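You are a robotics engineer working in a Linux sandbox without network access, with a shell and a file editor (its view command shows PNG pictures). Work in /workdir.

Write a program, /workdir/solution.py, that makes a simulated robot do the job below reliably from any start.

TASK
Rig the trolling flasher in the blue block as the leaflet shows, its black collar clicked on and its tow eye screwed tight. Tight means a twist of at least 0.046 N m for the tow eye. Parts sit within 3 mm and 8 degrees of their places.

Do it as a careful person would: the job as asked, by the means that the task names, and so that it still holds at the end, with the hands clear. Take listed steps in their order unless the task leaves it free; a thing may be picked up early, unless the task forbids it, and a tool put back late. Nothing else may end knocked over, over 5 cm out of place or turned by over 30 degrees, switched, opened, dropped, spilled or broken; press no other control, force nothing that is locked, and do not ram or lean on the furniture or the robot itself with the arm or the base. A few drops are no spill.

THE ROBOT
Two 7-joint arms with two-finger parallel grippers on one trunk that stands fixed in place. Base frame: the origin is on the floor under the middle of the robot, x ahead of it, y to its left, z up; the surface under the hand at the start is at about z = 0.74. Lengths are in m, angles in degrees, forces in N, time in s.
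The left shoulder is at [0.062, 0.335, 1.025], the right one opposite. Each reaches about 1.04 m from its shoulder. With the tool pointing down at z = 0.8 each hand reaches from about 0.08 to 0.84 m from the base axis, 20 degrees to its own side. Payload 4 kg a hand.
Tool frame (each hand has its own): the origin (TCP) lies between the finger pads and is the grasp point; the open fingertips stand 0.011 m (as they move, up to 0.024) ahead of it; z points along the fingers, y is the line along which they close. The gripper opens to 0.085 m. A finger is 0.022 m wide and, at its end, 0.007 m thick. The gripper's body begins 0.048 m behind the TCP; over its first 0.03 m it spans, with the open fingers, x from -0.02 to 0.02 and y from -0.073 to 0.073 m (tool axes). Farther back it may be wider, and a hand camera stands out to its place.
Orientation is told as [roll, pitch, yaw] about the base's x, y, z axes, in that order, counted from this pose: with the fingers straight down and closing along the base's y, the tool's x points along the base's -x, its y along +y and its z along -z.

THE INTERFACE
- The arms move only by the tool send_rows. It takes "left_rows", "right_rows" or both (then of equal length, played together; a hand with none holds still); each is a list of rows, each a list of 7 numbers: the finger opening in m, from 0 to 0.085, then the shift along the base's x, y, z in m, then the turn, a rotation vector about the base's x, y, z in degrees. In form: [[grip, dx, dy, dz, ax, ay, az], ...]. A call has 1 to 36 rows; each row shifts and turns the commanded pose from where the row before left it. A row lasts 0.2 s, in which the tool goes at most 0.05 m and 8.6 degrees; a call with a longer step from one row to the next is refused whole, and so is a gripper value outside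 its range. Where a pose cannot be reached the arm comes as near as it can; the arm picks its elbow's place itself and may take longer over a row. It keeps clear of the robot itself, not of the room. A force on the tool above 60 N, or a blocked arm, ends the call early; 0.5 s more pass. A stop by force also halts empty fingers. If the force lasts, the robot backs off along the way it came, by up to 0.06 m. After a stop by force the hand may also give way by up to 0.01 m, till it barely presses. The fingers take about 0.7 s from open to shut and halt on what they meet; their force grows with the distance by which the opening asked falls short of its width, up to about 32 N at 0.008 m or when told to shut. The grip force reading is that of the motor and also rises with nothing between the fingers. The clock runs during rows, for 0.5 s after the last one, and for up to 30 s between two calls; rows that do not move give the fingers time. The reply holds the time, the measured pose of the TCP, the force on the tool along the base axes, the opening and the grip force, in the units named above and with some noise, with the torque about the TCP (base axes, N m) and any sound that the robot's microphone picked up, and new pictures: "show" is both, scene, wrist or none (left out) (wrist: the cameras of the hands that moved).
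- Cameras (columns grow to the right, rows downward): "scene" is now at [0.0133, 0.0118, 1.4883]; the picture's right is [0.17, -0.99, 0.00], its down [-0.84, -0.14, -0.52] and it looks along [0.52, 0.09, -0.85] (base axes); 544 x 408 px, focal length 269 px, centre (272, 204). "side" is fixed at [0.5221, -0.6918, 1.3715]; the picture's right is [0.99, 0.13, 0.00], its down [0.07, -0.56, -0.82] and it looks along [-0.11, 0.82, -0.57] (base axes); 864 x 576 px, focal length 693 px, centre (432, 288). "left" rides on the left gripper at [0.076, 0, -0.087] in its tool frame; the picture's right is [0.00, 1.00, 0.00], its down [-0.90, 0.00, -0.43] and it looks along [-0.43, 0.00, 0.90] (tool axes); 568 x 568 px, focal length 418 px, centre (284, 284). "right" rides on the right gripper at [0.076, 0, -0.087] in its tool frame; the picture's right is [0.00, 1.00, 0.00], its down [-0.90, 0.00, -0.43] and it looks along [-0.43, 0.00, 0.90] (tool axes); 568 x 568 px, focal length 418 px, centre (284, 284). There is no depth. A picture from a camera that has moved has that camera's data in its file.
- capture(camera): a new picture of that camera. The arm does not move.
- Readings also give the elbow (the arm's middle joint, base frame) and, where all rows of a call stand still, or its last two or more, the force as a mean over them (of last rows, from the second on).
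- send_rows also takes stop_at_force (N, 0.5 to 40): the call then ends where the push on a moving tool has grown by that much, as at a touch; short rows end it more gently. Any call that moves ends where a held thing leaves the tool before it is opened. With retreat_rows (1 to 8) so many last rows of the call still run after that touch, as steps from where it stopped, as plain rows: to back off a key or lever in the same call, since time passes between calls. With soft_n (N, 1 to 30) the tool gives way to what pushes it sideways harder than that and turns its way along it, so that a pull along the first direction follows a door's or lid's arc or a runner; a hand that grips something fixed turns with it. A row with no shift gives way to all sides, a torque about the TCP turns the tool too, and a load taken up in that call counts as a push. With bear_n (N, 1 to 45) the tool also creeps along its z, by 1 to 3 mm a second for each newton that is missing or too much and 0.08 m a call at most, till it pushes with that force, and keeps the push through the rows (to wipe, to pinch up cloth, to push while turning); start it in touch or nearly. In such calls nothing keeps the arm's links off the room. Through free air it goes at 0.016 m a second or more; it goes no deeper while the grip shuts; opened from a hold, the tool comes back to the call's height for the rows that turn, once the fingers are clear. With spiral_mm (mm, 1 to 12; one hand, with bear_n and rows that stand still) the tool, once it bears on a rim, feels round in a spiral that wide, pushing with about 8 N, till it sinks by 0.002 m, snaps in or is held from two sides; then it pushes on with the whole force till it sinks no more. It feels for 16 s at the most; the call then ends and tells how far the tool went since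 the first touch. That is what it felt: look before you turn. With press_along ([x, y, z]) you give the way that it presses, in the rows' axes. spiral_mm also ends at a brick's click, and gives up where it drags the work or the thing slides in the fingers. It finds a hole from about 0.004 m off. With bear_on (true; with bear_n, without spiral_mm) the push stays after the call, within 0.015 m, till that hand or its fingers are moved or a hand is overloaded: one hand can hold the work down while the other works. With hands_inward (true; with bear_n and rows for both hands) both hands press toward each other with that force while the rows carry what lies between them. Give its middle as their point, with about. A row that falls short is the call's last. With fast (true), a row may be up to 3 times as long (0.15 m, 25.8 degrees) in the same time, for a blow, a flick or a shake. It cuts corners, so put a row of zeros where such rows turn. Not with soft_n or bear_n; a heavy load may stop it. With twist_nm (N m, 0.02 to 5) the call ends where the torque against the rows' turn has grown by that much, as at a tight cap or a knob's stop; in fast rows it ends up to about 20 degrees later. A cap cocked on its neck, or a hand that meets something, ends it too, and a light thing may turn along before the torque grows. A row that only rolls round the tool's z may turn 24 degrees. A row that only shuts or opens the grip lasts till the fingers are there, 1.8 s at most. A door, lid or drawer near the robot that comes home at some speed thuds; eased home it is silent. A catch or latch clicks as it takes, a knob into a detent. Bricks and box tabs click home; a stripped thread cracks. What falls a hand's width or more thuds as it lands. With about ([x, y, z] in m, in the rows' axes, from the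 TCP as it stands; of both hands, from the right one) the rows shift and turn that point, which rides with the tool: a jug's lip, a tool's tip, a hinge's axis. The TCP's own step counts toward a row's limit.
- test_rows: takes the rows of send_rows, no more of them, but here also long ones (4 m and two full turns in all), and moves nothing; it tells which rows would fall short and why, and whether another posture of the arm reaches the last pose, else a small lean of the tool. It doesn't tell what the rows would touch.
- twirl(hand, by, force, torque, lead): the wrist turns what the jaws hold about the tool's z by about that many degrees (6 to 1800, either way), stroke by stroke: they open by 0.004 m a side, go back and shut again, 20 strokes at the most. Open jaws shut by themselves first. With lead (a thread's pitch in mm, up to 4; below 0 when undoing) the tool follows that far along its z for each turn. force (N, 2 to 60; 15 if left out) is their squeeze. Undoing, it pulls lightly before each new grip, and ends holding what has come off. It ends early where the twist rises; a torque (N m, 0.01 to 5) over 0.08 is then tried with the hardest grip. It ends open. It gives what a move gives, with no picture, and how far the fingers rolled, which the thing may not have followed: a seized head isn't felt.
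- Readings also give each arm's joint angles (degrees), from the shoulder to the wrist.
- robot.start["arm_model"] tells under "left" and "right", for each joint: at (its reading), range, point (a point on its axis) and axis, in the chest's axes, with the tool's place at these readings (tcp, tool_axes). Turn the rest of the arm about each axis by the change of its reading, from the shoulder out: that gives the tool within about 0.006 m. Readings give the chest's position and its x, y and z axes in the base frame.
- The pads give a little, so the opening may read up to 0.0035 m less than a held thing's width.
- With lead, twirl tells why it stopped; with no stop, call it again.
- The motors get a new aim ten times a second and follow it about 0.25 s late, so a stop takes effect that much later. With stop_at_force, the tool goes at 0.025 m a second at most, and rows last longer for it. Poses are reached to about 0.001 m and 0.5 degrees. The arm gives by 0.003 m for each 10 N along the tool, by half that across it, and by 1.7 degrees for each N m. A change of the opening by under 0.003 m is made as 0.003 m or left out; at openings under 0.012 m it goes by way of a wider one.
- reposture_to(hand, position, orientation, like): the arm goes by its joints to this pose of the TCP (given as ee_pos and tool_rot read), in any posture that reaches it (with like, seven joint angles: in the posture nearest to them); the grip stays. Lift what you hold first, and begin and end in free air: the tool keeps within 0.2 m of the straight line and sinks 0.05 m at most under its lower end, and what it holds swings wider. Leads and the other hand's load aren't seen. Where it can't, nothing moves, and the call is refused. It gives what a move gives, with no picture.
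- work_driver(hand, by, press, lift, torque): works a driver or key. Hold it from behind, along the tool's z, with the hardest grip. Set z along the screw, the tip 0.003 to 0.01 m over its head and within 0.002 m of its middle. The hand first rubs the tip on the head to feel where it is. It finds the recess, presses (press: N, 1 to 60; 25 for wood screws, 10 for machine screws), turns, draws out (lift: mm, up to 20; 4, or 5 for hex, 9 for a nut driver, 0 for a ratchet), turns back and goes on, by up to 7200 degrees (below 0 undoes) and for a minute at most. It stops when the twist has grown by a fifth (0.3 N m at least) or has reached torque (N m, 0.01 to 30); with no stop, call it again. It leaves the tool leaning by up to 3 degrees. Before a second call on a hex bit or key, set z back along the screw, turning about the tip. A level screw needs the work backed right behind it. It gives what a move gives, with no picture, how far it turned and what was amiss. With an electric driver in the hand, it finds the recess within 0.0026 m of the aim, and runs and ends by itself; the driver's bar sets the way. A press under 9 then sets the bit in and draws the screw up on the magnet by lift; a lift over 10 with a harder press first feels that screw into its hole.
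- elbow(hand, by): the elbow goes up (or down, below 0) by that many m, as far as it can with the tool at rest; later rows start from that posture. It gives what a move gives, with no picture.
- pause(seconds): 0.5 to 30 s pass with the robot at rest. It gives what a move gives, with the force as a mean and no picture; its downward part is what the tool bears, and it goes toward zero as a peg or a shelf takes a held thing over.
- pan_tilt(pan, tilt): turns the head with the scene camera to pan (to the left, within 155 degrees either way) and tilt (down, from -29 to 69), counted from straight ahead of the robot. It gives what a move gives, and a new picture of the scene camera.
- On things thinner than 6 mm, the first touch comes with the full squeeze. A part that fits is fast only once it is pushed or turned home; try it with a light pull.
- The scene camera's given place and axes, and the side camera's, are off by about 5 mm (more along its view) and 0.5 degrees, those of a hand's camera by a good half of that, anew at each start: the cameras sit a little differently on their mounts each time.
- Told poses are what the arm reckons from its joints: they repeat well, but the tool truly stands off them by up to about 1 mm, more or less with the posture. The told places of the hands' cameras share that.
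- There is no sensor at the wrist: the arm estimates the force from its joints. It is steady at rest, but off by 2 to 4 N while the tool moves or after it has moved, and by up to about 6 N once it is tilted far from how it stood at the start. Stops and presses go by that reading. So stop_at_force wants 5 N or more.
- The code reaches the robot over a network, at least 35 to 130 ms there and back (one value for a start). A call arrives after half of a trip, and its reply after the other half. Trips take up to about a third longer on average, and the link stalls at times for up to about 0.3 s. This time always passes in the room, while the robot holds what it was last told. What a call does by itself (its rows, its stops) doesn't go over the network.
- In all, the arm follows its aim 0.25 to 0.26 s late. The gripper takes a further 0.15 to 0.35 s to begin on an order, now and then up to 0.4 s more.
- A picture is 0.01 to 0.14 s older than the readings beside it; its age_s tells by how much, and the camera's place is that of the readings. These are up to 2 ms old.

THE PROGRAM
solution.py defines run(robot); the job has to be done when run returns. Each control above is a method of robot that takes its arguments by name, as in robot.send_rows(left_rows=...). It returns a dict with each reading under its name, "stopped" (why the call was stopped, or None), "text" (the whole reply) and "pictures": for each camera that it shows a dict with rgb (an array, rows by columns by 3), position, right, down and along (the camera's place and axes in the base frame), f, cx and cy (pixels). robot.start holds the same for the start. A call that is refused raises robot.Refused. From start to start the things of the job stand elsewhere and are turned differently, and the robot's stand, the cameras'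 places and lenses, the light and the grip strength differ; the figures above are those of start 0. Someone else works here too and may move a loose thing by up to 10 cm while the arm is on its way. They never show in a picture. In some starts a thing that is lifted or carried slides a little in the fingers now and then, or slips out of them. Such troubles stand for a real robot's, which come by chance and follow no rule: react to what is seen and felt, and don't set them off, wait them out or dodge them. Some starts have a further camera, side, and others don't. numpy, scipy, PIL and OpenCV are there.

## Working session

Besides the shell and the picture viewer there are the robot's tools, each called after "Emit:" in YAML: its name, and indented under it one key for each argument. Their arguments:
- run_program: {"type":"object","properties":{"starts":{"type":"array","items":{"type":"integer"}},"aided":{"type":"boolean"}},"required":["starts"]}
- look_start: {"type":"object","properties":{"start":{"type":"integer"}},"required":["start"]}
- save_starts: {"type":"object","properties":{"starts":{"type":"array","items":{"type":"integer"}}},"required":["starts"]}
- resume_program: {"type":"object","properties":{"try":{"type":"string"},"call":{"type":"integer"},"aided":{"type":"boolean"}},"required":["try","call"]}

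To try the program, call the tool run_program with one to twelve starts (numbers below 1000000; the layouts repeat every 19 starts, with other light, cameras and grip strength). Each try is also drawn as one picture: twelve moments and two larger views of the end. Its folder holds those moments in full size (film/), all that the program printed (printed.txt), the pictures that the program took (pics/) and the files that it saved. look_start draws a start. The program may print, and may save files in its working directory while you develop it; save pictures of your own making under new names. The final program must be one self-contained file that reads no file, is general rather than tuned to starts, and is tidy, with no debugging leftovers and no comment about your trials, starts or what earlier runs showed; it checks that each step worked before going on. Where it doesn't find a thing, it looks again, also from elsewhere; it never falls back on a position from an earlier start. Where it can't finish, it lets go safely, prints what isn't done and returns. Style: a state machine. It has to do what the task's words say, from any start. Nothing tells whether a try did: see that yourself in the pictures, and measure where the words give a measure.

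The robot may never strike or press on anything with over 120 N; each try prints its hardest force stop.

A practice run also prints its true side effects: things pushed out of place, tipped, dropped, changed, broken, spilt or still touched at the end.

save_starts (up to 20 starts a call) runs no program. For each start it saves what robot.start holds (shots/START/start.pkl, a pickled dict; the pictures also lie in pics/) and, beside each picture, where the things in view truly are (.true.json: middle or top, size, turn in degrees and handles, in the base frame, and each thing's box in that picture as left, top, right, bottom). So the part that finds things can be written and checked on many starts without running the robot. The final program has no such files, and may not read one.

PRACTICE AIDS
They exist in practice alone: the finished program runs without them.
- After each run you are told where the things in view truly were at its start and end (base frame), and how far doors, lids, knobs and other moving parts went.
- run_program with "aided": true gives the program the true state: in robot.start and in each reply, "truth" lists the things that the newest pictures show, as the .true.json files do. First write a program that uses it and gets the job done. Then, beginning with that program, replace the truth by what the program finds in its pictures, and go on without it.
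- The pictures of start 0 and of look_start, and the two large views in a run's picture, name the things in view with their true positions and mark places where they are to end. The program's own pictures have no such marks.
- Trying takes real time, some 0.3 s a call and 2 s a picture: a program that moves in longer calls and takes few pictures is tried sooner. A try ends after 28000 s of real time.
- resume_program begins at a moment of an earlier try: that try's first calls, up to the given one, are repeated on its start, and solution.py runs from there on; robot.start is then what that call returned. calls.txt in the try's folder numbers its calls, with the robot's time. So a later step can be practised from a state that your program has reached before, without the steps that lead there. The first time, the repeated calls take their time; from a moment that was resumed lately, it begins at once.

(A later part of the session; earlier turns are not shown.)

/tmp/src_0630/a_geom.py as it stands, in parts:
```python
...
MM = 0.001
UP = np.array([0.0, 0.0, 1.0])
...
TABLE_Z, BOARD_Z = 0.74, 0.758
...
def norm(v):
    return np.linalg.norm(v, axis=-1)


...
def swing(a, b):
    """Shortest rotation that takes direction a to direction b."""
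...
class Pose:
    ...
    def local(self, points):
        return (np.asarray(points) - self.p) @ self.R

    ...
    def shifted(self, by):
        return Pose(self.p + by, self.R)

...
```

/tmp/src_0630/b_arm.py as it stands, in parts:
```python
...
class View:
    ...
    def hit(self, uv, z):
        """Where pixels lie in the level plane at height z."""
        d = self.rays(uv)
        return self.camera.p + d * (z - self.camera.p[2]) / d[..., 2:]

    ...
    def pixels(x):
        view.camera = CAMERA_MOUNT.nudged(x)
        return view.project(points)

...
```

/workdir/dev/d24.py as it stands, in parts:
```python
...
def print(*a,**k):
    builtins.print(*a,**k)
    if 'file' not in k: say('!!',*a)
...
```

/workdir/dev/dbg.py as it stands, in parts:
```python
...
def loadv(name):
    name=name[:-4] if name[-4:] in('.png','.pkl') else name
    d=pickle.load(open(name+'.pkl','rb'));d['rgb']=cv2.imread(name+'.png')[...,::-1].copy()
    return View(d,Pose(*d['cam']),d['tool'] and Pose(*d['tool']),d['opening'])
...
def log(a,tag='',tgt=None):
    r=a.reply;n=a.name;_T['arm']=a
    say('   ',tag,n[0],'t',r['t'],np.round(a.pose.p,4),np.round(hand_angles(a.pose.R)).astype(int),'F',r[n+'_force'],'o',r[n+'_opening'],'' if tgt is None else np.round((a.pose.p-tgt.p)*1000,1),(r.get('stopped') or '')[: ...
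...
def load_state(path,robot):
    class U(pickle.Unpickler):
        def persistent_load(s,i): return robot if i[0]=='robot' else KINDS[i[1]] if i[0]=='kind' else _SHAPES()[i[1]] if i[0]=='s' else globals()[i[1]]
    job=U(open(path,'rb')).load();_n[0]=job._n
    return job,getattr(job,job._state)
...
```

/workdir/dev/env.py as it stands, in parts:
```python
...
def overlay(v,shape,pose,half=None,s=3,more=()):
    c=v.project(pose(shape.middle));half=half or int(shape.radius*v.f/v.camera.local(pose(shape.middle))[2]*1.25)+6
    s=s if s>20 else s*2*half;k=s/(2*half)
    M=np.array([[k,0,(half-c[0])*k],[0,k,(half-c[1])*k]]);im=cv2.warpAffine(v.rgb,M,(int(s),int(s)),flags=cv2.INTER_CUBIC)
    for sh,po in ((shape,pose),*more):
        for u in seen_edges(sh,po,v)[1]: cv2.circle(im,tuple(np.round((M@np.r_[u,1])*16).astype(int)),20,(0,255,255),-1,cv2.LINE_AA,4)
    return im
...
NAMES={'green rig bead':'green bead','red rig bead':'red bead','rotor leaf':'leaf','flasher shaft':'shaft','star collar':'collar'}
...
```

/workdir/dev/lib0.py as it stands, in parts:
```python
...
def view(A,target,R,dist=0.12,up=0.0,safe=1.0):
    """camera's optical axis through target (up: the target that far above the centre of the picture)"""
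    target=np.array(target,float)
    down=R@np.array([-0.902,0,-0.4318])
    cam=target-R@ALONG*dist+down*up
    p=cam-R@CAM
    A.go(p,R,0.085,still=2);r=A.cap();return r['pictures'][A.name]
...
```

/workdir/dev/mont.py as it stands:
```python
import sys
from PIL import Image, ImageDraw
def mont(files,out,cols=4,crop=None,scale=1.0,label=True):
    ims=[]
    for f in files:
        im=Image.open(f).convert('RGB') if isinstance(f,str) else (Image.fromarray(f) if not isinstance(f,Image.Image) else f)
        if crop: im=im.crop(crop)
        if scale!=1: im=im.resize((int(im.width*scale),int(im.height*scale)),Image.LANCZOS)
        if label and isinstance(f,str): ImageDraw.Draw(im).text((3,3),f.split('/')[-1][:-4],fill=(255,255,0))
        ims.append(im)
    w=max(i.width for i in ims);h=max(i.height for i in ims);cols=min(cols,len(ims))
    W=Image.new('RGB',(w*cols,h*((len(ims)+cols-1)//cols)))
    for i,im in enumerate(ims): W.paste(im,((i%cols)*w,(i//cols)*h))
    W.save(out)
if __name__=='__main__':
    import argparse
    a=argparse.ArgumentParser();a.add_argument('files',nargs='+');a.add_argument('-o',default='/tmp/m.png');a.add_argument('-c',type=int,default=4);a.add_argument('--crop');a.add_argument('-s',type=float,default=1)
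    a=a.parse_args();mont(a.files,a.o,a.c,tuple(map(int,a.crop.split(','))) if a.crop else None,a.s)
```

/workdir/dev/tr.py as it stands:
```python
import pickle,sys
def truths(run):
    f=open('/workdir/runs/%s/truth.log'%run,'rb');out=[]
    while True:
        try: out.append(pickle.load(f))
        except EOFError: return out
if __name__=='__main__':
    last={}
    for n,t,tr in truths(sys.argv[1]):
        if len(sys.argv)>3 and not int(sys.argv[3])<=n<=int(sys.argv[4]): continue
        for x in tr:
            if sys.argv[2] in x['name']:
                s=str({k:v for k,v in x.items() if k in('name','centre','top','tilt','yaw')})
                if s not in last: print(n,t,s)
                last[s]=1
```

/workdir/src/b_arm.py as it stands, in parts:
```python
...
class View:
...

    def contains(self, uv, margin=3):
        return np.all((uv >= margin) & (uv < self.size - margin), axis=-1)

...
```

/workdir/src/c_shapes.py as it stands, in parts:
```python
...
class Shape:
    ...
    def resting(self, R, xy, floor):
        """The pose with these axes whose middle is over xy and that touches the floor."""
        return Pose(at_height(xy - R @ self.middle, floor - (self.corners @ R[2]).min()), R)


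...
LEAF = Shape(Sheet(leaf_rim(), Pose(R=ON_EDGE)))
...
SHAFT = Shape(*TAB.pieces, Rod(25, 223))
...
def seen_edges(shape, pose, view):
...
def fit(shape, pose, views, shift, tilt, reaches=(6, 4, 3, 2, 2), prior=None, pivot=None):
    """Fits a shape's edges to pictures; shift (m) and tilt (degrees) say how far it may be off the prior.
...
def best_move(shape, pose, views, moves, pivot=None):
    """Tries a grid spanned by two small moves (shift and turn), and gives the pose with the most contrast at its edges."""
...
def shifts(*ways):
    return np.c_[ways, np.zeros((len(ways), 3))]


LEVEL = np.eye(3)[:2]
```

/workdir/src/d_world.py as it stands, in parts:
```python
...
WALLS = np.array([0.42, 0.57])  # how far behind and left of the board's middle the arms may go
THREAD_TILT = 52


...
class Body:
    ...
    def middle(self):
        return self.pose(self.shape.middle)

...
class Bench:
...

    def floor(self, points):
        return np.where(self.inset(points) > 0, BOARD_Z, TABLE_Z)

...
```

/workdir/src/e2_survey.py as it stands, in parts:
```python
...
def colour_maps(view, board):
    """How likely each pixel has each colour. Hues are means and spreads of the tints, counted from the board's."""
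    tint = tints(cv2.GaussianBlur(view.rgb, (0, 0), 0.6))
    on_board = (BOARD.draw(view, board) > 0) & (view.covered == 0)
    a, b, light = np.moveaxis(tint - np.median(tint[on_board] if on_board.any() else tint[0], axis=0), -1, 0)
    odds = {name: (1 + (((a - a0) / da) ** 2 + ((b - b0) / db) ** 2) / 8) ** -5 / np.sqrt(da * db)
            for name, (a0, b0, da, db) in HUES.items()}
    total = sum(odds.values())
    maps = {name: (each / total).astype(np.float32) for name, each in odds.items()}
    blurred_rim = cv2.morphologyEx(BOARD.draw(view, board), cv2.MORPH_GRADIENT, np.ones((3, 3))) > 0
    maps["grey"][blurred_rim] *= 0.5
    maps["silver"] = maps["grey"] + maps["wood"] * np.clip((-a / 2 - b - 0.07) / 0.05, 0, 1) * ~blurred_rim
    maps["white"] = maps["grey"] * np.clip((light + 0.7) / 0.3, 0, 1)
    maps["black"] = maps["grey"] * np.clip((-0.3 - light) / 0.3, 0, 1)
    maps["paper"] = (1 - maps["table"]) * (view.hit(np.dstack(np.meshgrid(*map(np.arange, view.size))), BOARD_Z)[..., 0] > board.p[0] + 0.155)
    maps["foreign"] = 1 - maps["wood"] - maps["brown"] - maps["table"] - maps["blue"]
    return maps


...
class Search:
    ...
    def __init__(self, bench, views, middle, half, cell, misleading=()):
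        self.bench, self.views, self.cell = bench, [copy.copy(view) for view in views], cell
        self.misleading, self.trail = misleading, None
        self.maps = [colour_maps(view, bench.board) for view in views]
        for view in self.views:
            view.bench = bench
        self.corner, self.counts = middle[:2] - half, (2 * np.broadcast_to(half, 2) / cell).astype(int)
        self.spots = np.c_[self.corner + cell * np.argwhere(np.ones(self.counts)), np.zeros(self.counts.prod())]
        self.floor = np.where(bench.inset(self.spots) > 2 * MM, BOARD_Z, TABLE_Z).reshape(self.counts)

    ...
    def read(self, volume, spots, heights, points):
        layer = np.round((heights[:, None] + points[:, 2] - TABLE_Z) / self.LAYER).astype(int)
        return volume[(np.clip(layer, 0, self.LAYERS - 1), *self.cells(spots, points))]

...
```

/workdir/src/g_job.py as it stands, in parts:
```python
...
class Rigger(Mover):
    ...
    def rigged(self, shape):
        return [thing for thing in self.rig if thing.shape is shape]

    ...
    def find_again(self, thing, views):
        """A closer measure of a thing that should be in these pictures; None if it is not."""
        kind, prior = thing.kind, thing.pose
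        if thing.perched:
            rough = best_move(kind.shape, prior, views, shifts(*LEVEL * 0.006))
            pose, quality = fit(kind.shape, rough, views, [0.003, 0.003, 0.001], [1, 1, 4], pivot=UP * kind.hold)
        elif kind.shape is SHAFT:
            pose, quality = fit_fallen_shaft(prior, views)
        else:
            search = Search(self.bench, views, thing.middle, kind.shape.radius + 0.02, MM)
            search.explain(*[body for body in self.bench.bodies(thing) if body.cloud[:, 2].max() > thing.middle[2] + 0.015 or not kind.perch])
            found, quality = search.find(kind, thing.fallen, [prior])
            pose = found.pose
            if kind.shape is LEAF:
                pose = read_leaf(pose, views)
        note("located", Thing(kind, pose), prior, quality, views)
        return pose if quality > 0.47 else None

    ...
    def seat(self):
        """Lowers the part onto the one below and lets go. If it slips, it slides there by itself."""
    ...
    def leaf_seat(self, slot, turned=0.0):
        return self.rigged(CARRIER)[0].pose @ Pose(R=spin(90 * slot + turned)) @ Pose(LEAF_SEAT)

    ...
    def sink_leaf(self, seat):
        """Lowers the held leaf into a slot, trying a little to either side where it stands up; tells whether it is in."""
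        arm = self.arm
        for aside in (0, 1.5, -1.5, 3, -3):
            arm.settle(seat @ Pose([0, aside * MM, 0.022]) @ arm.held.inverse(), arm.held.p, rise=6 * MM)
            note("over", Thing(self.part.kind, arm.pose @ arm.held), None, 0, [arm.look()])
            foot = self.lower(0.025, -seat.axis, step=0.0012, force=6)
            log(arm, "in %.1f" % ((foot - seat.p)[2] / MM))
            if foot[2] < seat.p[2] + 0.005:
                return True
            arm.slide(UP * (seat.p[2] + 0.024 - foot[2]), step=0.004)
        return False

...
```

View /tmp/m.png

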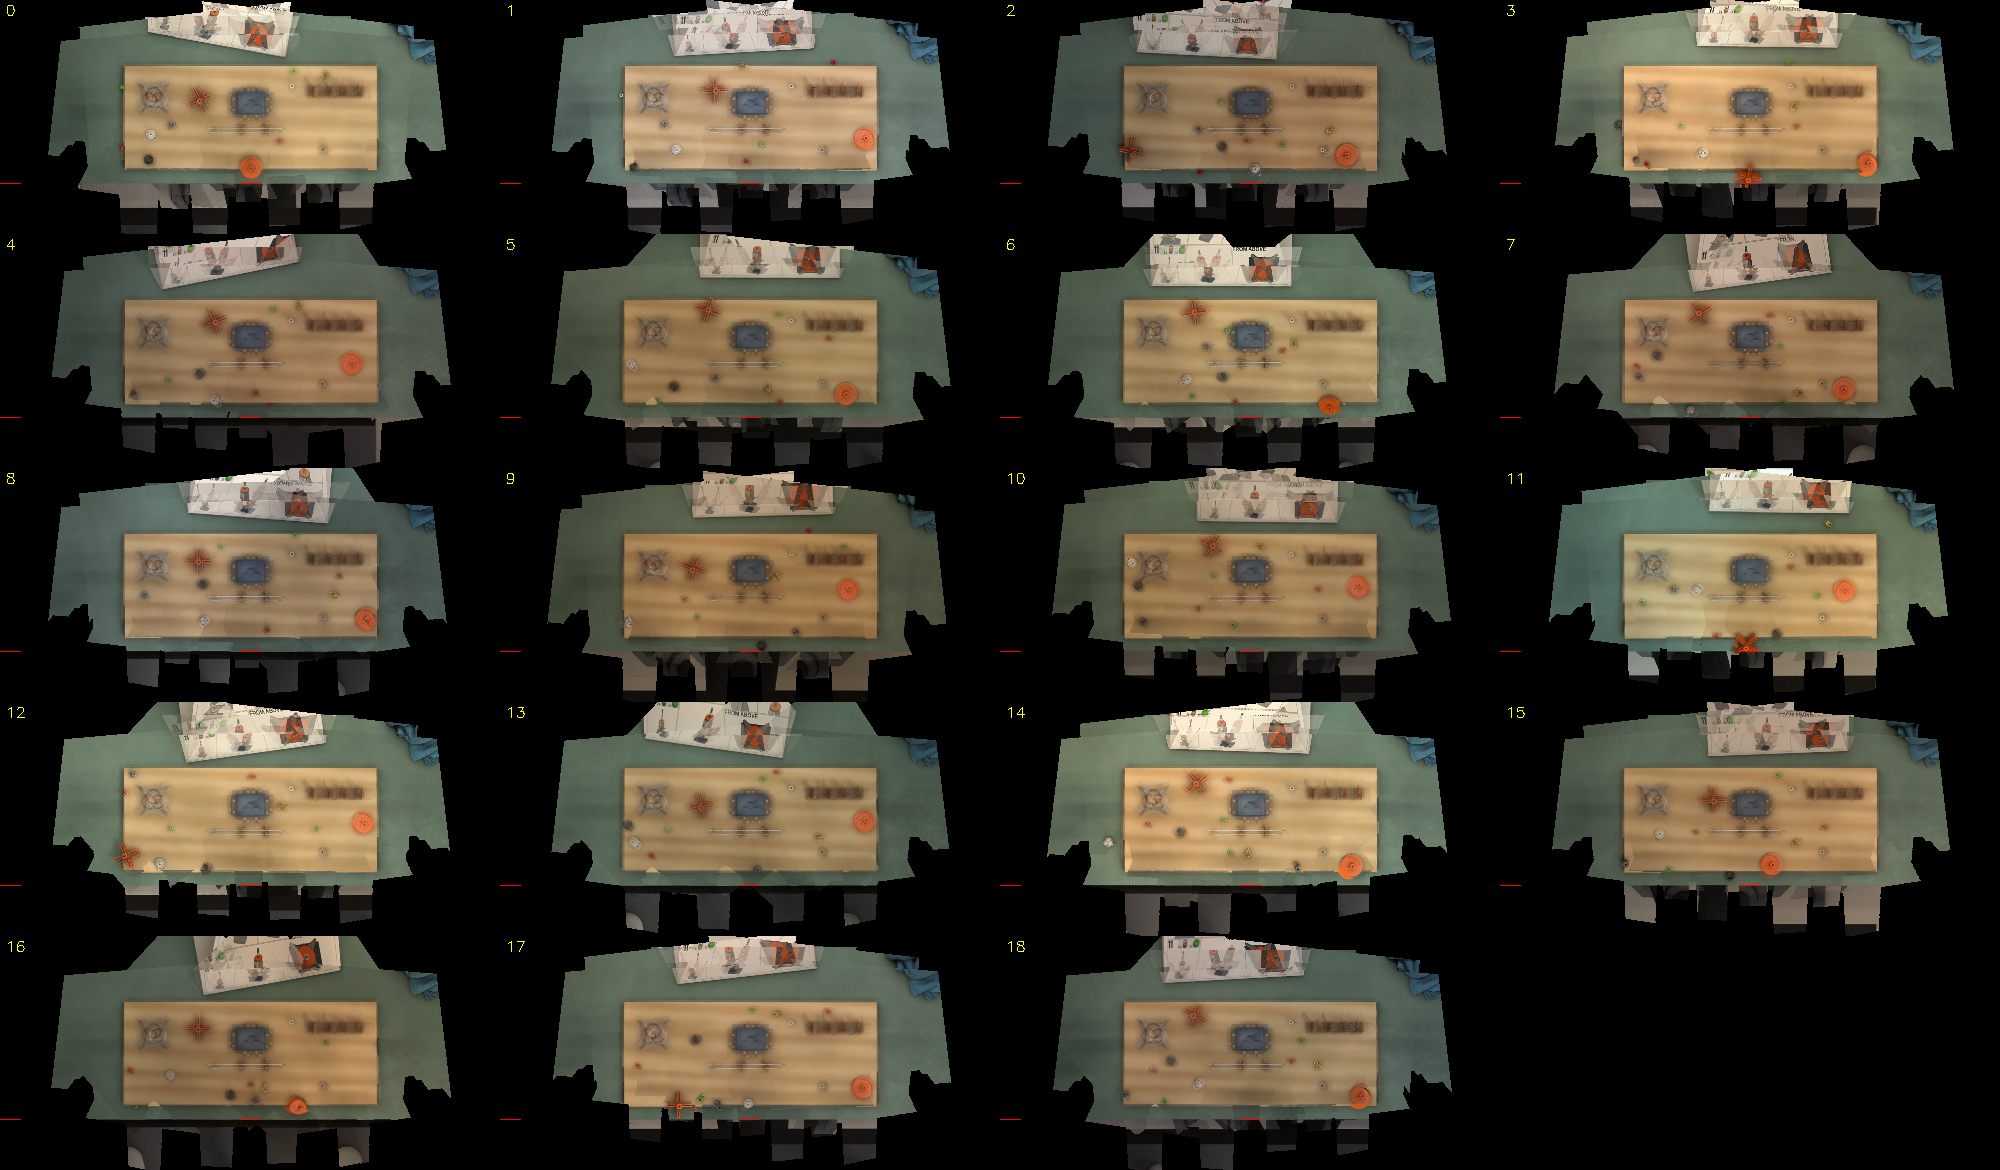

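```bash
cd /workdir; cp -r src dev/bak/src_pre025; ls runs | grep -E '^02[234]' | tr '\n' ' '; timeout 500 python3 dev/tclose.py 024 81,82,83,84,85,86,87,88 'star|shaft' 2>&1 | cut -c1-170 | head -70
```

```text
022_start57 022_start58 022_start59 022_start60 022_start61 022_start62 022_start63 022_start64 022_start65 022_start66 022_start67 022_start68 023_start69 023_start70 023_start71 023_start72 023_start73 023_start74 023_start75 023_start76 023_start77 023_start78 023_start79 023_start80 024_start81 024_start82 024_start83 024_start84 024_start85 024_start86 024_start87 024_start88 81 021 disc star lean 1 az -169 yaw -0 q 0.70 TRUE err [-0.4 -0.8 -2.1] tilt 0 yaw -90.0 | was lean 0.7 yaw -0.2 
81 041 disc star lean 0 az 133 yaw -0 q 0.63 TRUE err [ 0.9 -0.7 -0.4] tilt 0 yaw -90.0 | was lean 0.0 yaw -0.2 
81 042 disc star lean 0 az 129 yaw 1 q 0.64 TRUE err [ 0.5 -0.  -0.1] tilt 0 yaw -89.0 | was lean 0.0 yaw 0.6 
81 043 disc star lean 0 az -33 yaw 1 q 0.62 TRUE err [ 0.4  0.1 -0.9] tilt 0 yaw -89.0 | was lean 0.0 yaw 0.8 
81 044 disc star lean 0 az 110 yaw 1 q 0.64 TRUE err [ 0.7 -0.2 -0. ] tilt 0 yaw -89.0 | was lean 0.0 yaw 0.7 
81 045 disc star lean 16 az -2 yaw 0 q 0.55 TRUE err [-0.4 -1.4 -1.8] tilt 15 yaw -90.0 | was lean 16.1 yaw 0.1 
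82 078 disc star lean 1 az -30 yaw 0 q 0.71 TRUE err [-0.4 -0.5 -2.2] tilt 0 yaw -90.0 | was lean 0.7 yaw 0.3 
82 098 disc star lean 0 az -3 yaw 2 q 0.63 TRUE err [-1.2 -1.2 -1.4] tilt 0 yaw -89.0 | was lean 0.0 yaw 1.7 
82 099 disc star lean 15 az 87 yaw -0 q 0.54 TRUE err [ 0.6 -0.2 -2.6] tilt 14 yaw -90.0 | was lean 14.6 yaw -0.0 
82 100 disc star lean 15 az 87 yaw -0 q 0.56 TRUE err [ 0.7 -0.4 -2.3] tilt 14 yaw -90.0 | was lean 14.5 yaw -0.0 
83 112 disc star lean 0 az 148 yaw -0 q 0.70 TRUE err [-0.3 -0.3 -2. ] tilt 0 yaw -90.0 | was lean 0.3 yaw -0.1 
83 132 disc star lean 0 az -33 yaw 0 q 0.62 TRUE err [-0.3 -0.9 -1.7] tilt 0 yaw -90.0 | was lean 0.0 yaw 0.1 
83 133 disc star lean 0 az -76 yaw -1 q 0.67 TRUE err [-0.1  0.4 -0.8] tilt 0 yaw -91.0 | was lean 0.0 yaw -1.0 
83 134 disc star lean 0 az -116 yaw -1 q 0.62 TRUE err [-0.4 -0.9 -1.9] tilt 0 yaw -91.0 | was lean 0.0 yaw -0.6 
83 135 disc star lean 0 az 145 yaw 89 q 0.62 TRUE err [-0.4 -0.9 -1.7] tilt 0 yaw -91.0 | was lean 0.0 yaw 88.8 
83 136 disc star lean 0 az -100 yaw -1 q 0.64 TRUE err [ 0.5 -0.8  0.5] tilt 0 yaw -91.0 | was lean 0.0 yaw -0.5 
83 140 disc star lean 0 az -75 yaw 90 q 0.66 TRUE err [ 0.5 -0.   0.5] tilt 0 yaw -89.0 | was lean 0.0 yaw 90.1 
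83 141 disc star lean 0 az 160 yaw 1 q 0.65 TRUE err [ 0.4 -0.2 -0.7] tilt 0 yaw -89.0 | was lean 0.0 yaw 0.6 
83 142 disc star lean 0 az 145 yaw 1 q 0.61 TRUE err [-0.7 -0.8  0.7] tilt 0 yaw -90.0 | was lean 0.0 yaw 1.0 
83 143 disc star lean 0 az 68 yaw 0 q 0.66 TRUE err [ 0.8 -1.3 -0.3] tilt 0 yaw -90.0 | was lean 0.0 yaw 0.4 
84 079 disc star lean 1 az -146 yaw -0 q 0.67 TRUE err [-1.5 -0.8 -3.7] tilt 0 yaw -90.0 | was lean 1.0 yaw -0.2 BAD
84 099 disc star lean 0 az -140 yaw 5 q 0.66 TRUE err [ 0.   0.4 -0.4] tilt 0 yaw -85.0 | was lean 0.0 yaw 5.4 
84 100 disc star lean 0 az -147 yaw 4 q 0.61 TRUE err [-3.1 -0.3 -2.1] tilt 0 yaw -86.0 | was lean 0.0 yaw 4.3 BAD
84 101 disc star lean 0 az -93 yaw 5 q 0.62 TRUE err [-3.2 -0.5 -0. ] tilt 0 yaw -86.0 | was lean 0.0 yaw 5.0 BAD
84 102 disc star lean 0 az 163 yaw 4 q 0.65 TRUE err [-1.4 -1.6 -2.8] tilt 0 yaw -87.0 | was lean 0.0 yaw 3.9 
84 103 disc star lean 0 az -118 yaw 4 q 0.65 TRUE err [-2.2 -1.6 -2.6] tilt 0 yaw -87.0 | was lean 0.0 yaw 3.6 BAD
84 104 disc star lean 0 az 81 yaw 3 q 0.67 TRUE err [-2.2 -2.  -1.7] tilt 0 yaw -88.0 | was lean 0.0 yaw 2.6 BAD
84 105 disc star lean 0 az 99 yaw 2 q 0.61 TRUE err [-1.   0.3 -0.2] tilt 0 yaw -88.0 | was lean 0.0 yaw 1.7 
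84 106 disc star lean 0 az 105 yaw 2 q 0.59 TRUE err [-1.2 -1.4 -3.6] tilt 0 yaw -88.0 | was lean 0.0 yaw 1.6 BAD
84 107 disc star lean 18 az 92 yaw 0 q 0.51 TRUE err [-0.1 -1.5 -2.3] tilt 19 yaw -90.0 | was lean 17.6 yaw 0.4 
84 108 disc star lean 16 az 98 yaw 86 q 0.56 TRUE err [ 0.5 -1.3 -0. ] tilt 17 yaw -93.0 | was lean 16.2 yaw 86.3 
85 021 disc star lean 2 az 51 yaw 0 q 0.75 TRUE err [-0.1 -0.2 -1.5] tilt 0 yaw -90.0 | was lean 1.7 yaw 0.4 
85 061 disc star lean 7 az 64 yaw 88 q 0.58 TRUE err [-0.3 -0.3 -2.5] tilt 8 yaw -92.0 | was lean 7.5 yaw 88.2 
85 062 disc star lean 0 az 90 yaw 87 q 0.57 TRUE err [-1.3 -0.1 -3.6] tilt 8 yaw -92.0 | was lean 0.0 yaw 87.0 BAD
85 063 disc star lean 7 az 74 yaw 88 q 0.61 TRUE err [-0.8 -0.2  1.6] tilt 8 yaw -92.0 | was lean 6.9 yaw 87.7 
85 064 disc star lean 9 az 85 yaw 88 q 0.58 TRUE err [-0.5 -0.1 -1.9] tilt 8 yaw -92.0 | was lean 8.7 yaw 88.3 
85 065 disc star lean 5 az 163 yaw -2 q 0.56 TRUE err [-0.3 -0.4  3.3] tilt 8 yaw -92.0 | was lean 5.2 yaw -2.1 BAD
85 066 disc star lean 0 az 163 yaw -2 q 0.58 TRUE err [ 0.1 -0.7 -6.7] tilt 8 yaw -92.0 | was lean 0.0 yaw -1.7 BAD
85 067 disc star lean 7 az 90 yaw -8 q 0.60 TRUE err [-0.2 -0.7  2.5] tilt 7 yaw -99.0 | was lean 7.3 yaw -8.2 
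85 068 disc star lean 8 az 75 yaw -9 q 0.58 TRUE err [-0.6 -0.8 -2. ] tilt 7 yaw -99.0 | was lean 8.1 yaw -8.7 
85 069 disc star lean 0 az -9 yaw 79 q 0.65 TRUE err [-0.3 -0.8 -0.2] tilt 0 yaw -101.0 | was lean 0.0 yaw 79.5 
85 070 disc star lean 0 az 9 yaw 80 q 0.66 TRUE err [ 0.2 -1.2  0.7] tilt 0 yaw -101.0 | was lean 0.0 yaw 79.6 
85 071 disc star lean 13 az 95 yaw 89 q 0.55 TRUE err [ 0.1 -1.4 -2.3] tilt 13 yaw -90.0 | was lean 12.6 yaw 89.5 
85 072 disc star lean 12 az 91 yaw 90 q 0.57 TRUE err [ 0.9 -1.8 -2.2] tilt 13 yaw -90.0 | was lean 11.8 yaw 90.2 
85 092 disc star lean 15 az 90 yaw 0 q 0.57 TRUE err [ 1.1 -1.4 -0.5] tilt 13 yaw -90.0 | was lean 15.0 yaw 0.2 
86 021 disc star lean 1 az 63 yaw 0 q 0.72 TRUE err [ 1.  -0.9 -2.4] tilt 0 yaw -90.0 | was lean 1.3 yaw 0.3 
86 042 disc star lean 9 az -105 yaw -0 q 0.60 TRUE err [-0.3  0.8  2. ] tilt 7 yaw -90.0 | was lean 8.9 yaw -0.4 
86 043 disc star lean 8 az -95 yaw 0 q 0.63 TRUE err [1.4 1.3 0.3] tilt 7 yaw -90.0 | was lean 8.0 yaw 0.0 
87 021 disc star lean 1 az -2 yaw 0 q 0.67 TRUE err [ 0.1 -0.2 -2.1] tilt 0 yaw -90.0 | was lean 0.9 yaw 0.2 
87 041 disc star lean 20 az 100 yaw 89 q 0.59 TRUE err [ 0.1 -0.8 -0.4] tilt 20 yaw -91.0 | was lean 19.8 yaw 88.6 
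88 055 disc star lean 1 az -76 yaw 0 q 0.67 TRUE err [-0.  -0.7 -2.1] tilt 0 yaw -90.0 | was lean 0.6 yaw 0.0 
88 075 disc star lean 2 az -97 yaw -1 q 0.56 TRUE err [-0.2 -1.1  0.4] tilt 5 yaw -91.0 | was lean 2.5 yaw -1.2 
52 9 7.8 s each
```

```bash
cd /workdir; diff -r src dev/bak/src_pre025 && echo same; cat > /tmp/snap.py <<'E'
exec(open('/workdir/dev/env.py').read())
import re
from tr import truths
class R: pass
rows=collections.defaultdict(list)
for d in sorted(glob.glob('/workdir/runs/02[234]_start*')):
    ck=None;L=open(d+'/log.txt').read().splitlines()
    try: TR=truths(d.split('/')[-1])
    except Exception: continue
    cnt=collections.Counter()
    for i,l in enumerate(L):
        if l.startswith('== ck'): ck=int(l.split()[2])
        m=re.match(r'#(\d+) located (disc star|shaft|leaf) \[',l)
        if not m: continue
        cnt[m[2]]+=1
        if cnt[m[2]]>1: continue
        try: job,_=load_state(d+'/ck_%04d.st'%ck,R())
        except Exception as e: continue
        th=job.part
        if not th.perched: continue
        views=[loadv(f) for f in sorted(glob.glob(d+'/v%s?_located*.png'%m[1]))]
        nxt=([int(x.split()[2]) for x in L[i:] if x.startswith('== ck')]+[9999])[0]
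        T=[t for n,_,t in TR if n<=nxt][-1];kind=th.kind
        c=[t for t in T if NAMES.get(t['name'],t['name'])==kind.name and 'centre' in t]
        if not c: continue
        t=min(c,key=lambda t:norm(th.middle-t['centre']))
        rough=best_move(kind.shape,th.pose,views,shifts(*LEVEL*0.006))
        a,qa=fit(kind.shape,rough,views,[0.003,0.003,0.001],[1,1,4],pivot=UP*kind.hold)
        p0=kind.shape.resting(th.pose.R,th.middle,BOARD_Z+kind.perch)
        if kind.shape is SHAFT: p0=th.pose.shifted(UP*(0.772-th.middle[2]))
        rough=best_move(kind.shape,p0,views,shifts(*LEVEL*0.006))
        b,qb=fit(kind.shape,rough,views,[0.003,0.003,0.0001],[1,1,4],pivot=UP*kind.hold)
        e=lambda p:(p(kind.shape.middle)-t['centre'])/MM
        rows[kind.name].append(np.r_[e(th.pose),e(a),qa,e(b),qb])
np.set_printoptions(precision=2)
for k,v in rows.items():
    v=np.array(v);print(k,len(v));print(' mean',v.mean(0));print(' std ',v.std(0));print(' max ',abs(v).max(0));print(' minq',v[:,6].min(),v[:,10].min())
E
timeout 550 python3 /tmp/snap.py
```

```text
same
shaft 24
 mean [-0.96 -0.65  0.51 -0.38 -0.67  0.62  0.68 -0.38  0.08  0.62  0.67]
 std  [0.51 0.39 0.47 0.35 0.73 0.41 0.04 0.35 0.68 0.39 0.04]
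 max  [2.02 1.39 1.17 1.21 2.05 1.54 0.73 1.19 1.8  1.34 0.74]
 minq 0.603747172227915 0.6054373498195077
disc star 30
 mean [-0.23 -0.14 -1.64 -0.06  0.2  -1.86  0.7   0.15  0.32 -0.41  0.73]
 std  [0.56 0.4  0.41 0.45 0.64 0.64 0.03 0.51 0.85 0.02 0.03]
 max  [1.6  1.08 2.65 1.47 1.43 3.69 0.76 1.23 1.58 0.46 0.78]
 minq 0.6117782793642502 0.6473113324796524
leaf 29
 mean [-1.4  -0.22  0.33 -0.96 -0.4   0.75  0.72 -1.17 -0.39  0.02  0.7 ]
 std  [0.68 0.62 0.85 0.55 0.41 0.8  0.04 0.4  0.4  0.01 0.03]
 max  [3.07 1.31 1.77 2.68 1.46 2.25 0.78 2.14 1.42 0.04 0.76]
 minq 0.5834414974615206 0.597452432715669
```

```bash
cd /workdir; python3 - <<'E'
import sys;sys.path.insert(0,'/workdir/dev');from sub import sub
sub('g_job.py','''            rough = best_move(kind.shape, prior, views, shifts(*LEVEL * 0.006))
            pose, quality = fit(kind.shape, rough, views, [0.003, 0.003, 0.001], [1, 1, 4], pivot=UP * kind.hold)''',
'''            axes = prior.R if kind.shape is SHAFT else swing(prior.axis, UP) @ prior.R
            rough = best_move(kind.shape, kind.shape.resting(axes, thing.middle, BOARD_Z + kind.perch), views, shifts(*LEVEL * 0.006))
            pose, quality = fit(kind.shape, rough, views, [0.003, 0.003, 0.0002], [1, 1, 4], pivot=UP * kind.hold)''')
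sub('d_world.py','''THREAD_TILT = 52
''','''APRON = 0.048  # how far the table reaches out from under the board's near edge
THREAD_TILT = 52
''')
sub('d_world.py','''    def floor(self, points):''','''    def off_table(self, points):
        return self.board.local(points)[..., 0] < -self.half[0] - APRON

    def floor(self, points):''')
sub('e2_survey.py','''        for view in self.views:
            view.bench = bench
''','''        for view in self.views:
            view.bench, view.covered = bench, view.covered | bench.off_table(view.hit(view.pixels(), TABLE_Z))
''')
sub('e2_survey.py','''(view.hit(np.dstack(np.meshgrid(*map(np.arange, view.size))), BOARD_Z)[..., 0] > board.p[0] + 0.155)''','''(view.hit(view.pixels(), BOARD_Z)[..., 0] > board.p[0] + 0.155)''')
sub('a_geom.py','''    def contains(self, uv, margin=3):''','''    def pixels(self):
        return np.dstack(np.meshgrid(*map(np.arange, self.size)))

    def contains(self, uv, margin=3):''')
sub('g_job.py','''            if foot[2] < seat.p[2] + 0.005:
                return True''','''            if foot[2] < seat.p[2] + 0.008:
                return True''')
E
grep -n "def hit" -A5 src/a_geom.py
(timeout 560 python3 dev/tsurvey.py 0 1 2 3 4 5 6 7 8 9 > /tmp/ts1.txt 2>&1 &) ; timeout 560 python3 dev/tsurvey.py 10 11 12 13 14 15 16 17 18 > /tmp/ts2.txt 2>&1; sleep 30; cat /tmp/ts1.txt /tmp/ts2.txt
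```

```text
Traceback (most recent call last):
  File "/workdir/dev/tsurvey.py", line 13, in <module>
    ok=job.find_things(V);b=job.bench
  File "/workdir/src/g_job.py", line 76, in find_things
    search = Search(bench, views, bench.board([0.06, 0, 0]), np.array([0.3, 0.56]), 2 * MM, self.misleading)
  File "/workdir/src/e2_survey.py", line 88, in __init__
    self.maps = [colour_maps(view, bench.board) for view in views]
                 ~~~~~~~~~~~^^^^^^^^^^^^^^^^^^^
  File "/workdir/src/e2_survey.py", line 57, in colour_maps
    maps["paper"] = (1 - maps["table"]) * (view.hit(view.pixels(), BOARD_Z)[..., 0] > board.p[0] + 0.155)
                                                    ^^^^^^^^^^^
AttributeError: 'View' object has no attribute 'pixels'
Traceback (most recent call last):
  File "/workdir/dev/tsurvey.py", line 13, in <module>
    ok=job.find_things(V);b=job.bench
  File "/workdir/src/g_job.py", line 76, in find_things
    search = Search(bench, views, bench.board([0.06, 0, 0]), np.array([0.3, 0.56]), 2 * MM, self.misleading)
  File "/workdir/src/e2_survey.py", line 88, in __init__
    self.maps = [colour_maps(view, bench.board) for view in views]
                 ~~~~~~~~~~~^^^^^^^^^^^^^^^^^^^
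  File "/workdir/src/e2_survey.py", line 57, in colour_maps
    maps["paper"] = (1 - maps["table"]) * (view.hit(view.pixels(), BOARD_Z)[..., 0] > board.p[0] + 0.155)
                                                    ^^^^^^^^^^^
AttributeError: 'View' object has no attribute 'pixels'Traceback (most recent call last):
  File "<stdin>", line 21, in <module>
  File "/workdir/dev/sub.py", line 2, in sub
    f='/workdir/'+(f if '/' in f else 'src/'+f);s=open(f).read();assert s.count(a)>=1,('missing',a[:70]);assert n is None or s.count(a)==n,(s.count(a),a[:70]);open(f,'w').write(s.replace(a,b))
                                                                        ^^^^^^^^^^^^^
AssertionError: ('missing', '    def contains(self, uv, margin=3):')
```

```bash
cd /workdir; python3 - <<'E'
import sys;sys.path.insert(0,'/workdir/dev');from sub import sub
sub('b_arm.py','''    def contains(self, uv, margin=3):''','''    def pixels(self):
        return np.dstack(np.meshgrid(*map(np.arange, self.size)))

    def contains(self, uv, margin=3):''')
sub('g_job.py','''            if foot[2] < seat.p[2] + 0.005:
                return True''','''            if foot[2] < seat.p[2] + 0.008:
                return True''')
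E
(timeout 560 python3 dev/tsurvey.py 0 1 2 3 4 5 6 7 8 9 > /tmp/ts1.txt 2>&1 &) ; timeout 560 python3 dev/tsurvey.py 10 11 12 13 14 15 16 17 18 > /tmp/ts2.txt 2>&1; sleep 30; cat /tmp/ts1.txt /tmp/ts2.txt
```

```text
== 0 True 31 0.57 0.74 0.85 0.78 0.74 0.66 0.84 0.83 0.75 0.72 0.83 0.79 0.80 0.81 0.75 0.65 0.72 0.70 0.80 0.81 | 
leaflet       q 0.45 [ 0.678 -0.01   0.769] lean 0 yaw 4 
== 1 True 38 0.45 0.71 0.80 0.77 0.85 0.70 0.78 0.72 0.73 0.66 0.78 0.78 0.84 0.69 0.71 0.75 0.64 0.69 0.71 0.81 | 
leaflet       q 0.43 [0.665 0.099 0.769] lean 0 yaw -2 
== 2 True 40 0.43 0.79 0.88 0.80 0.75 0.80 0.86 0.85 0.74 0.72 0.80 0.75 0.83 0.80 0.78 0.70 0.73 0.65 0.78 0.75 | 
== 3 True 33 0.45 0.75 0.85 0.79 0.84 0.72 0.85 0.84 0.74 0.70 0.83 0.78 0.85 0.74 0.80 0.74 0.67 0.63 0.75 0.83 | 
== 4 True 32 0.50 0.74 0.83 0.81 0.75 0.77 0.86 0.90 0.76 0.73 0.80 0.75 0.86 0.78 0.73 0.71 0.75 0.73 0.68 0.82 | 
== 5 True 30 0.46 0.76 0.86 0.80 0.80 0.70 0.82 0.91 0.76 0.75 0.83 0.75 0.83 0.78 0.73 0.67 0.73 0.65 0.78 0.89 | 
== 6 True 41 0.46 0.76 0.80 0.79 0.76 0.70 0.87 0.72 0.73 0.67 0.81 0.64 0.76 0.69 0.72 0.74 0.69 0.71 0.75 0.78 | 
== 7 True 32 0.50 0.75 0.86 0.77 0.73 0.76 0.90 0.86 0.71 0.69 0.76 0.71 0.80 0.73 0.72 0.67 0.72 0.68 0.77 0.77 | 
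leaflet       q 0.43 [ 0.588 -0.063  0.769] lean 0 yaw -6 
== 8 True 35 0.43 0.74 0.89 0.79 0.81 0.78 0.82 0.76 0.73 0.71 0.79 0.70 0.83 0.69 0.72 0.75 0.77 0.71 0.82 0.84 | 
== 9 True 23 0.50 0.74 0.82 0.78 0.77 0.64 0.85 0.84 0.72 0.71 0.82 0.74 0.77 0.76 0.74 0.73 0.69 0.72 0.78 0.83 | 
leaflet       q 0.41 [0.671 0.013 0.77 ] lean 0 yaw -2 
== 10 True 37 0.41 0.75 0.83 0.80 0.72 0.70 0.87 0.86 0.75 0.75 0.82 0.77 0.84 0.77 0.74 0.76 0.68 0.66 0.79 0.88 | 
== 11 True 31 0.49 0.73 0.83 0.79 0.73 0.70 0.86 0.92 0.75 0.71 0.80 0.73 0.83 0.73 0.72 0.70 0.66 0.57 0.64 0.90 | 
== 12 True 34 0.46 0.73 0.79 0.79 0.69 0.61 0.80 0.87 0.73 0.67 0.80 0.70 0.76 0.73 0.71 0.76 0.67 0.65 0.71 0.86 | 
== 13 True 35 0.51 0.73 0.82 0.80 0.74 0.74 0.83 0.82 0.72 0.75 0.82 0.78 0.73 0.72 0.72 0.76 0.70 0.72 0.78 0.78 | 
== 14 True 32 0.51 0.76 0.88 0.81 0.77 0.74 0.86 0.85 0.73 0.68 0.84 0.70 0.83 0.72 0.77 0.75 0.76 0.71 0.74 0.83 | 
leaflet       q 0.43 [ 0.727 -0.159  0.769] lean 0 yaw 1 
== 15 True 37 0.43 0.77 0.87 0.81 0.74 0.70 0.90 0.86 0.76 0.70 0.85 0.73 0.77 0.76 0.75 0.77 0.75 0.71 0.78 0.90 | 
== 16 True 34 0.50 0.75 0.78 0.79 0.78 0.68 0.90 0.87 0.71 0.73 0.82 0.69 0.70 0.73 0.77 0.72 0.73 0.62 0.77 0.80 | 
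leaflet       q 0.42 [0.654 0.07  0.769] lean 0 yaw 8 
== 17 True 37 0.42 0.76 0.84 0.82 0.81 0.73 0.88 0.90 0.76 0.75 0.80 0.77 0.75 0.79 0.75 0.74 0.70 0.64 0.77 0.85 | 
== 18 True 31 0.51 0.74 0.87 0.76 0.76 0.61 0.84 0.85 0.72 0.73 0.80 0.67 0.74 0.75 0.78 0.70 0.74 0.69 0.79 0.87 | 
```

```bash
cd /workdir; grep -n "0.008:" src/g_job.py; cat > /tmp/slots.py <<'E'
exec(open('/workdir/dev/env.py').read())
import re
class R: pass
out=collections.defaultdict(list);ims=[]
for d in sorted(glob.glob('/workdir/runs/02[23]_start*')):
    L=open(d+'/log.txt').read().splitlines()
    for i,l in enumerate(L):
        m=re.match(r'#(\d+) rigged leaf \[',l)
        if not m: continue
        nxt=[int(x.split()[2]) for x in L[i:] if x.startswith('== ck')]
        if not nxt: continue
        try: job,_=load_state(d+'/ck_%04d.st'%nxt[0],R())
        except Exception as e: continue
        v=loadv(glob.glob(d+'/v%s?_rigged*.png'%m[1])[0])
        taken=[x.slot for x in job.rigged(LEAF)]
        for s in range(4):
            p=job.leaf_seat(s);n=len(seen_edges(LEAF,p,v)[0])
            key='this' if s==taken[-1] else 'other' if s in taken else 'empty'
            if n>30: out[key].append((fit(LEAF,p,[v],0.001,3)[1],fit(LEAF,p,[v],0.0005,1.5,(3,2,2))[1]))
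            if key=='this' and len(ims)<16 and i%3==0: ims.append(overlay(v,LEAF,p,s=300))
np.set_printoptions(precision=2)
for k,v in out.items():
    v=np.array(v);print(k,len(v),np.percentile(v,[0,5,50,95,100],axis=0).T)
mont(ims,'/tmp/m.png',6)
E
timeout 500 python3 /tmp/slots.py
```

```text
835:            if foot[2] < seat.p[2] + 0.008:
889:        if arm.opening < 0.008:
empty 82 [[0.23 0.27 0.33 0.41 0.47]
 [0.2  0.23 0.31 0.4  0.44]]
this 76 [[0.56 0.65 0.78 0.89 0.9 ]
 [0.35 0.44 0.7  0.86 0.9 ]]
other 70 [[0.37 0.51 0.68 0.78 0.8 ]
 [0.21 0.33 0.52 0.74 0.76]]
```

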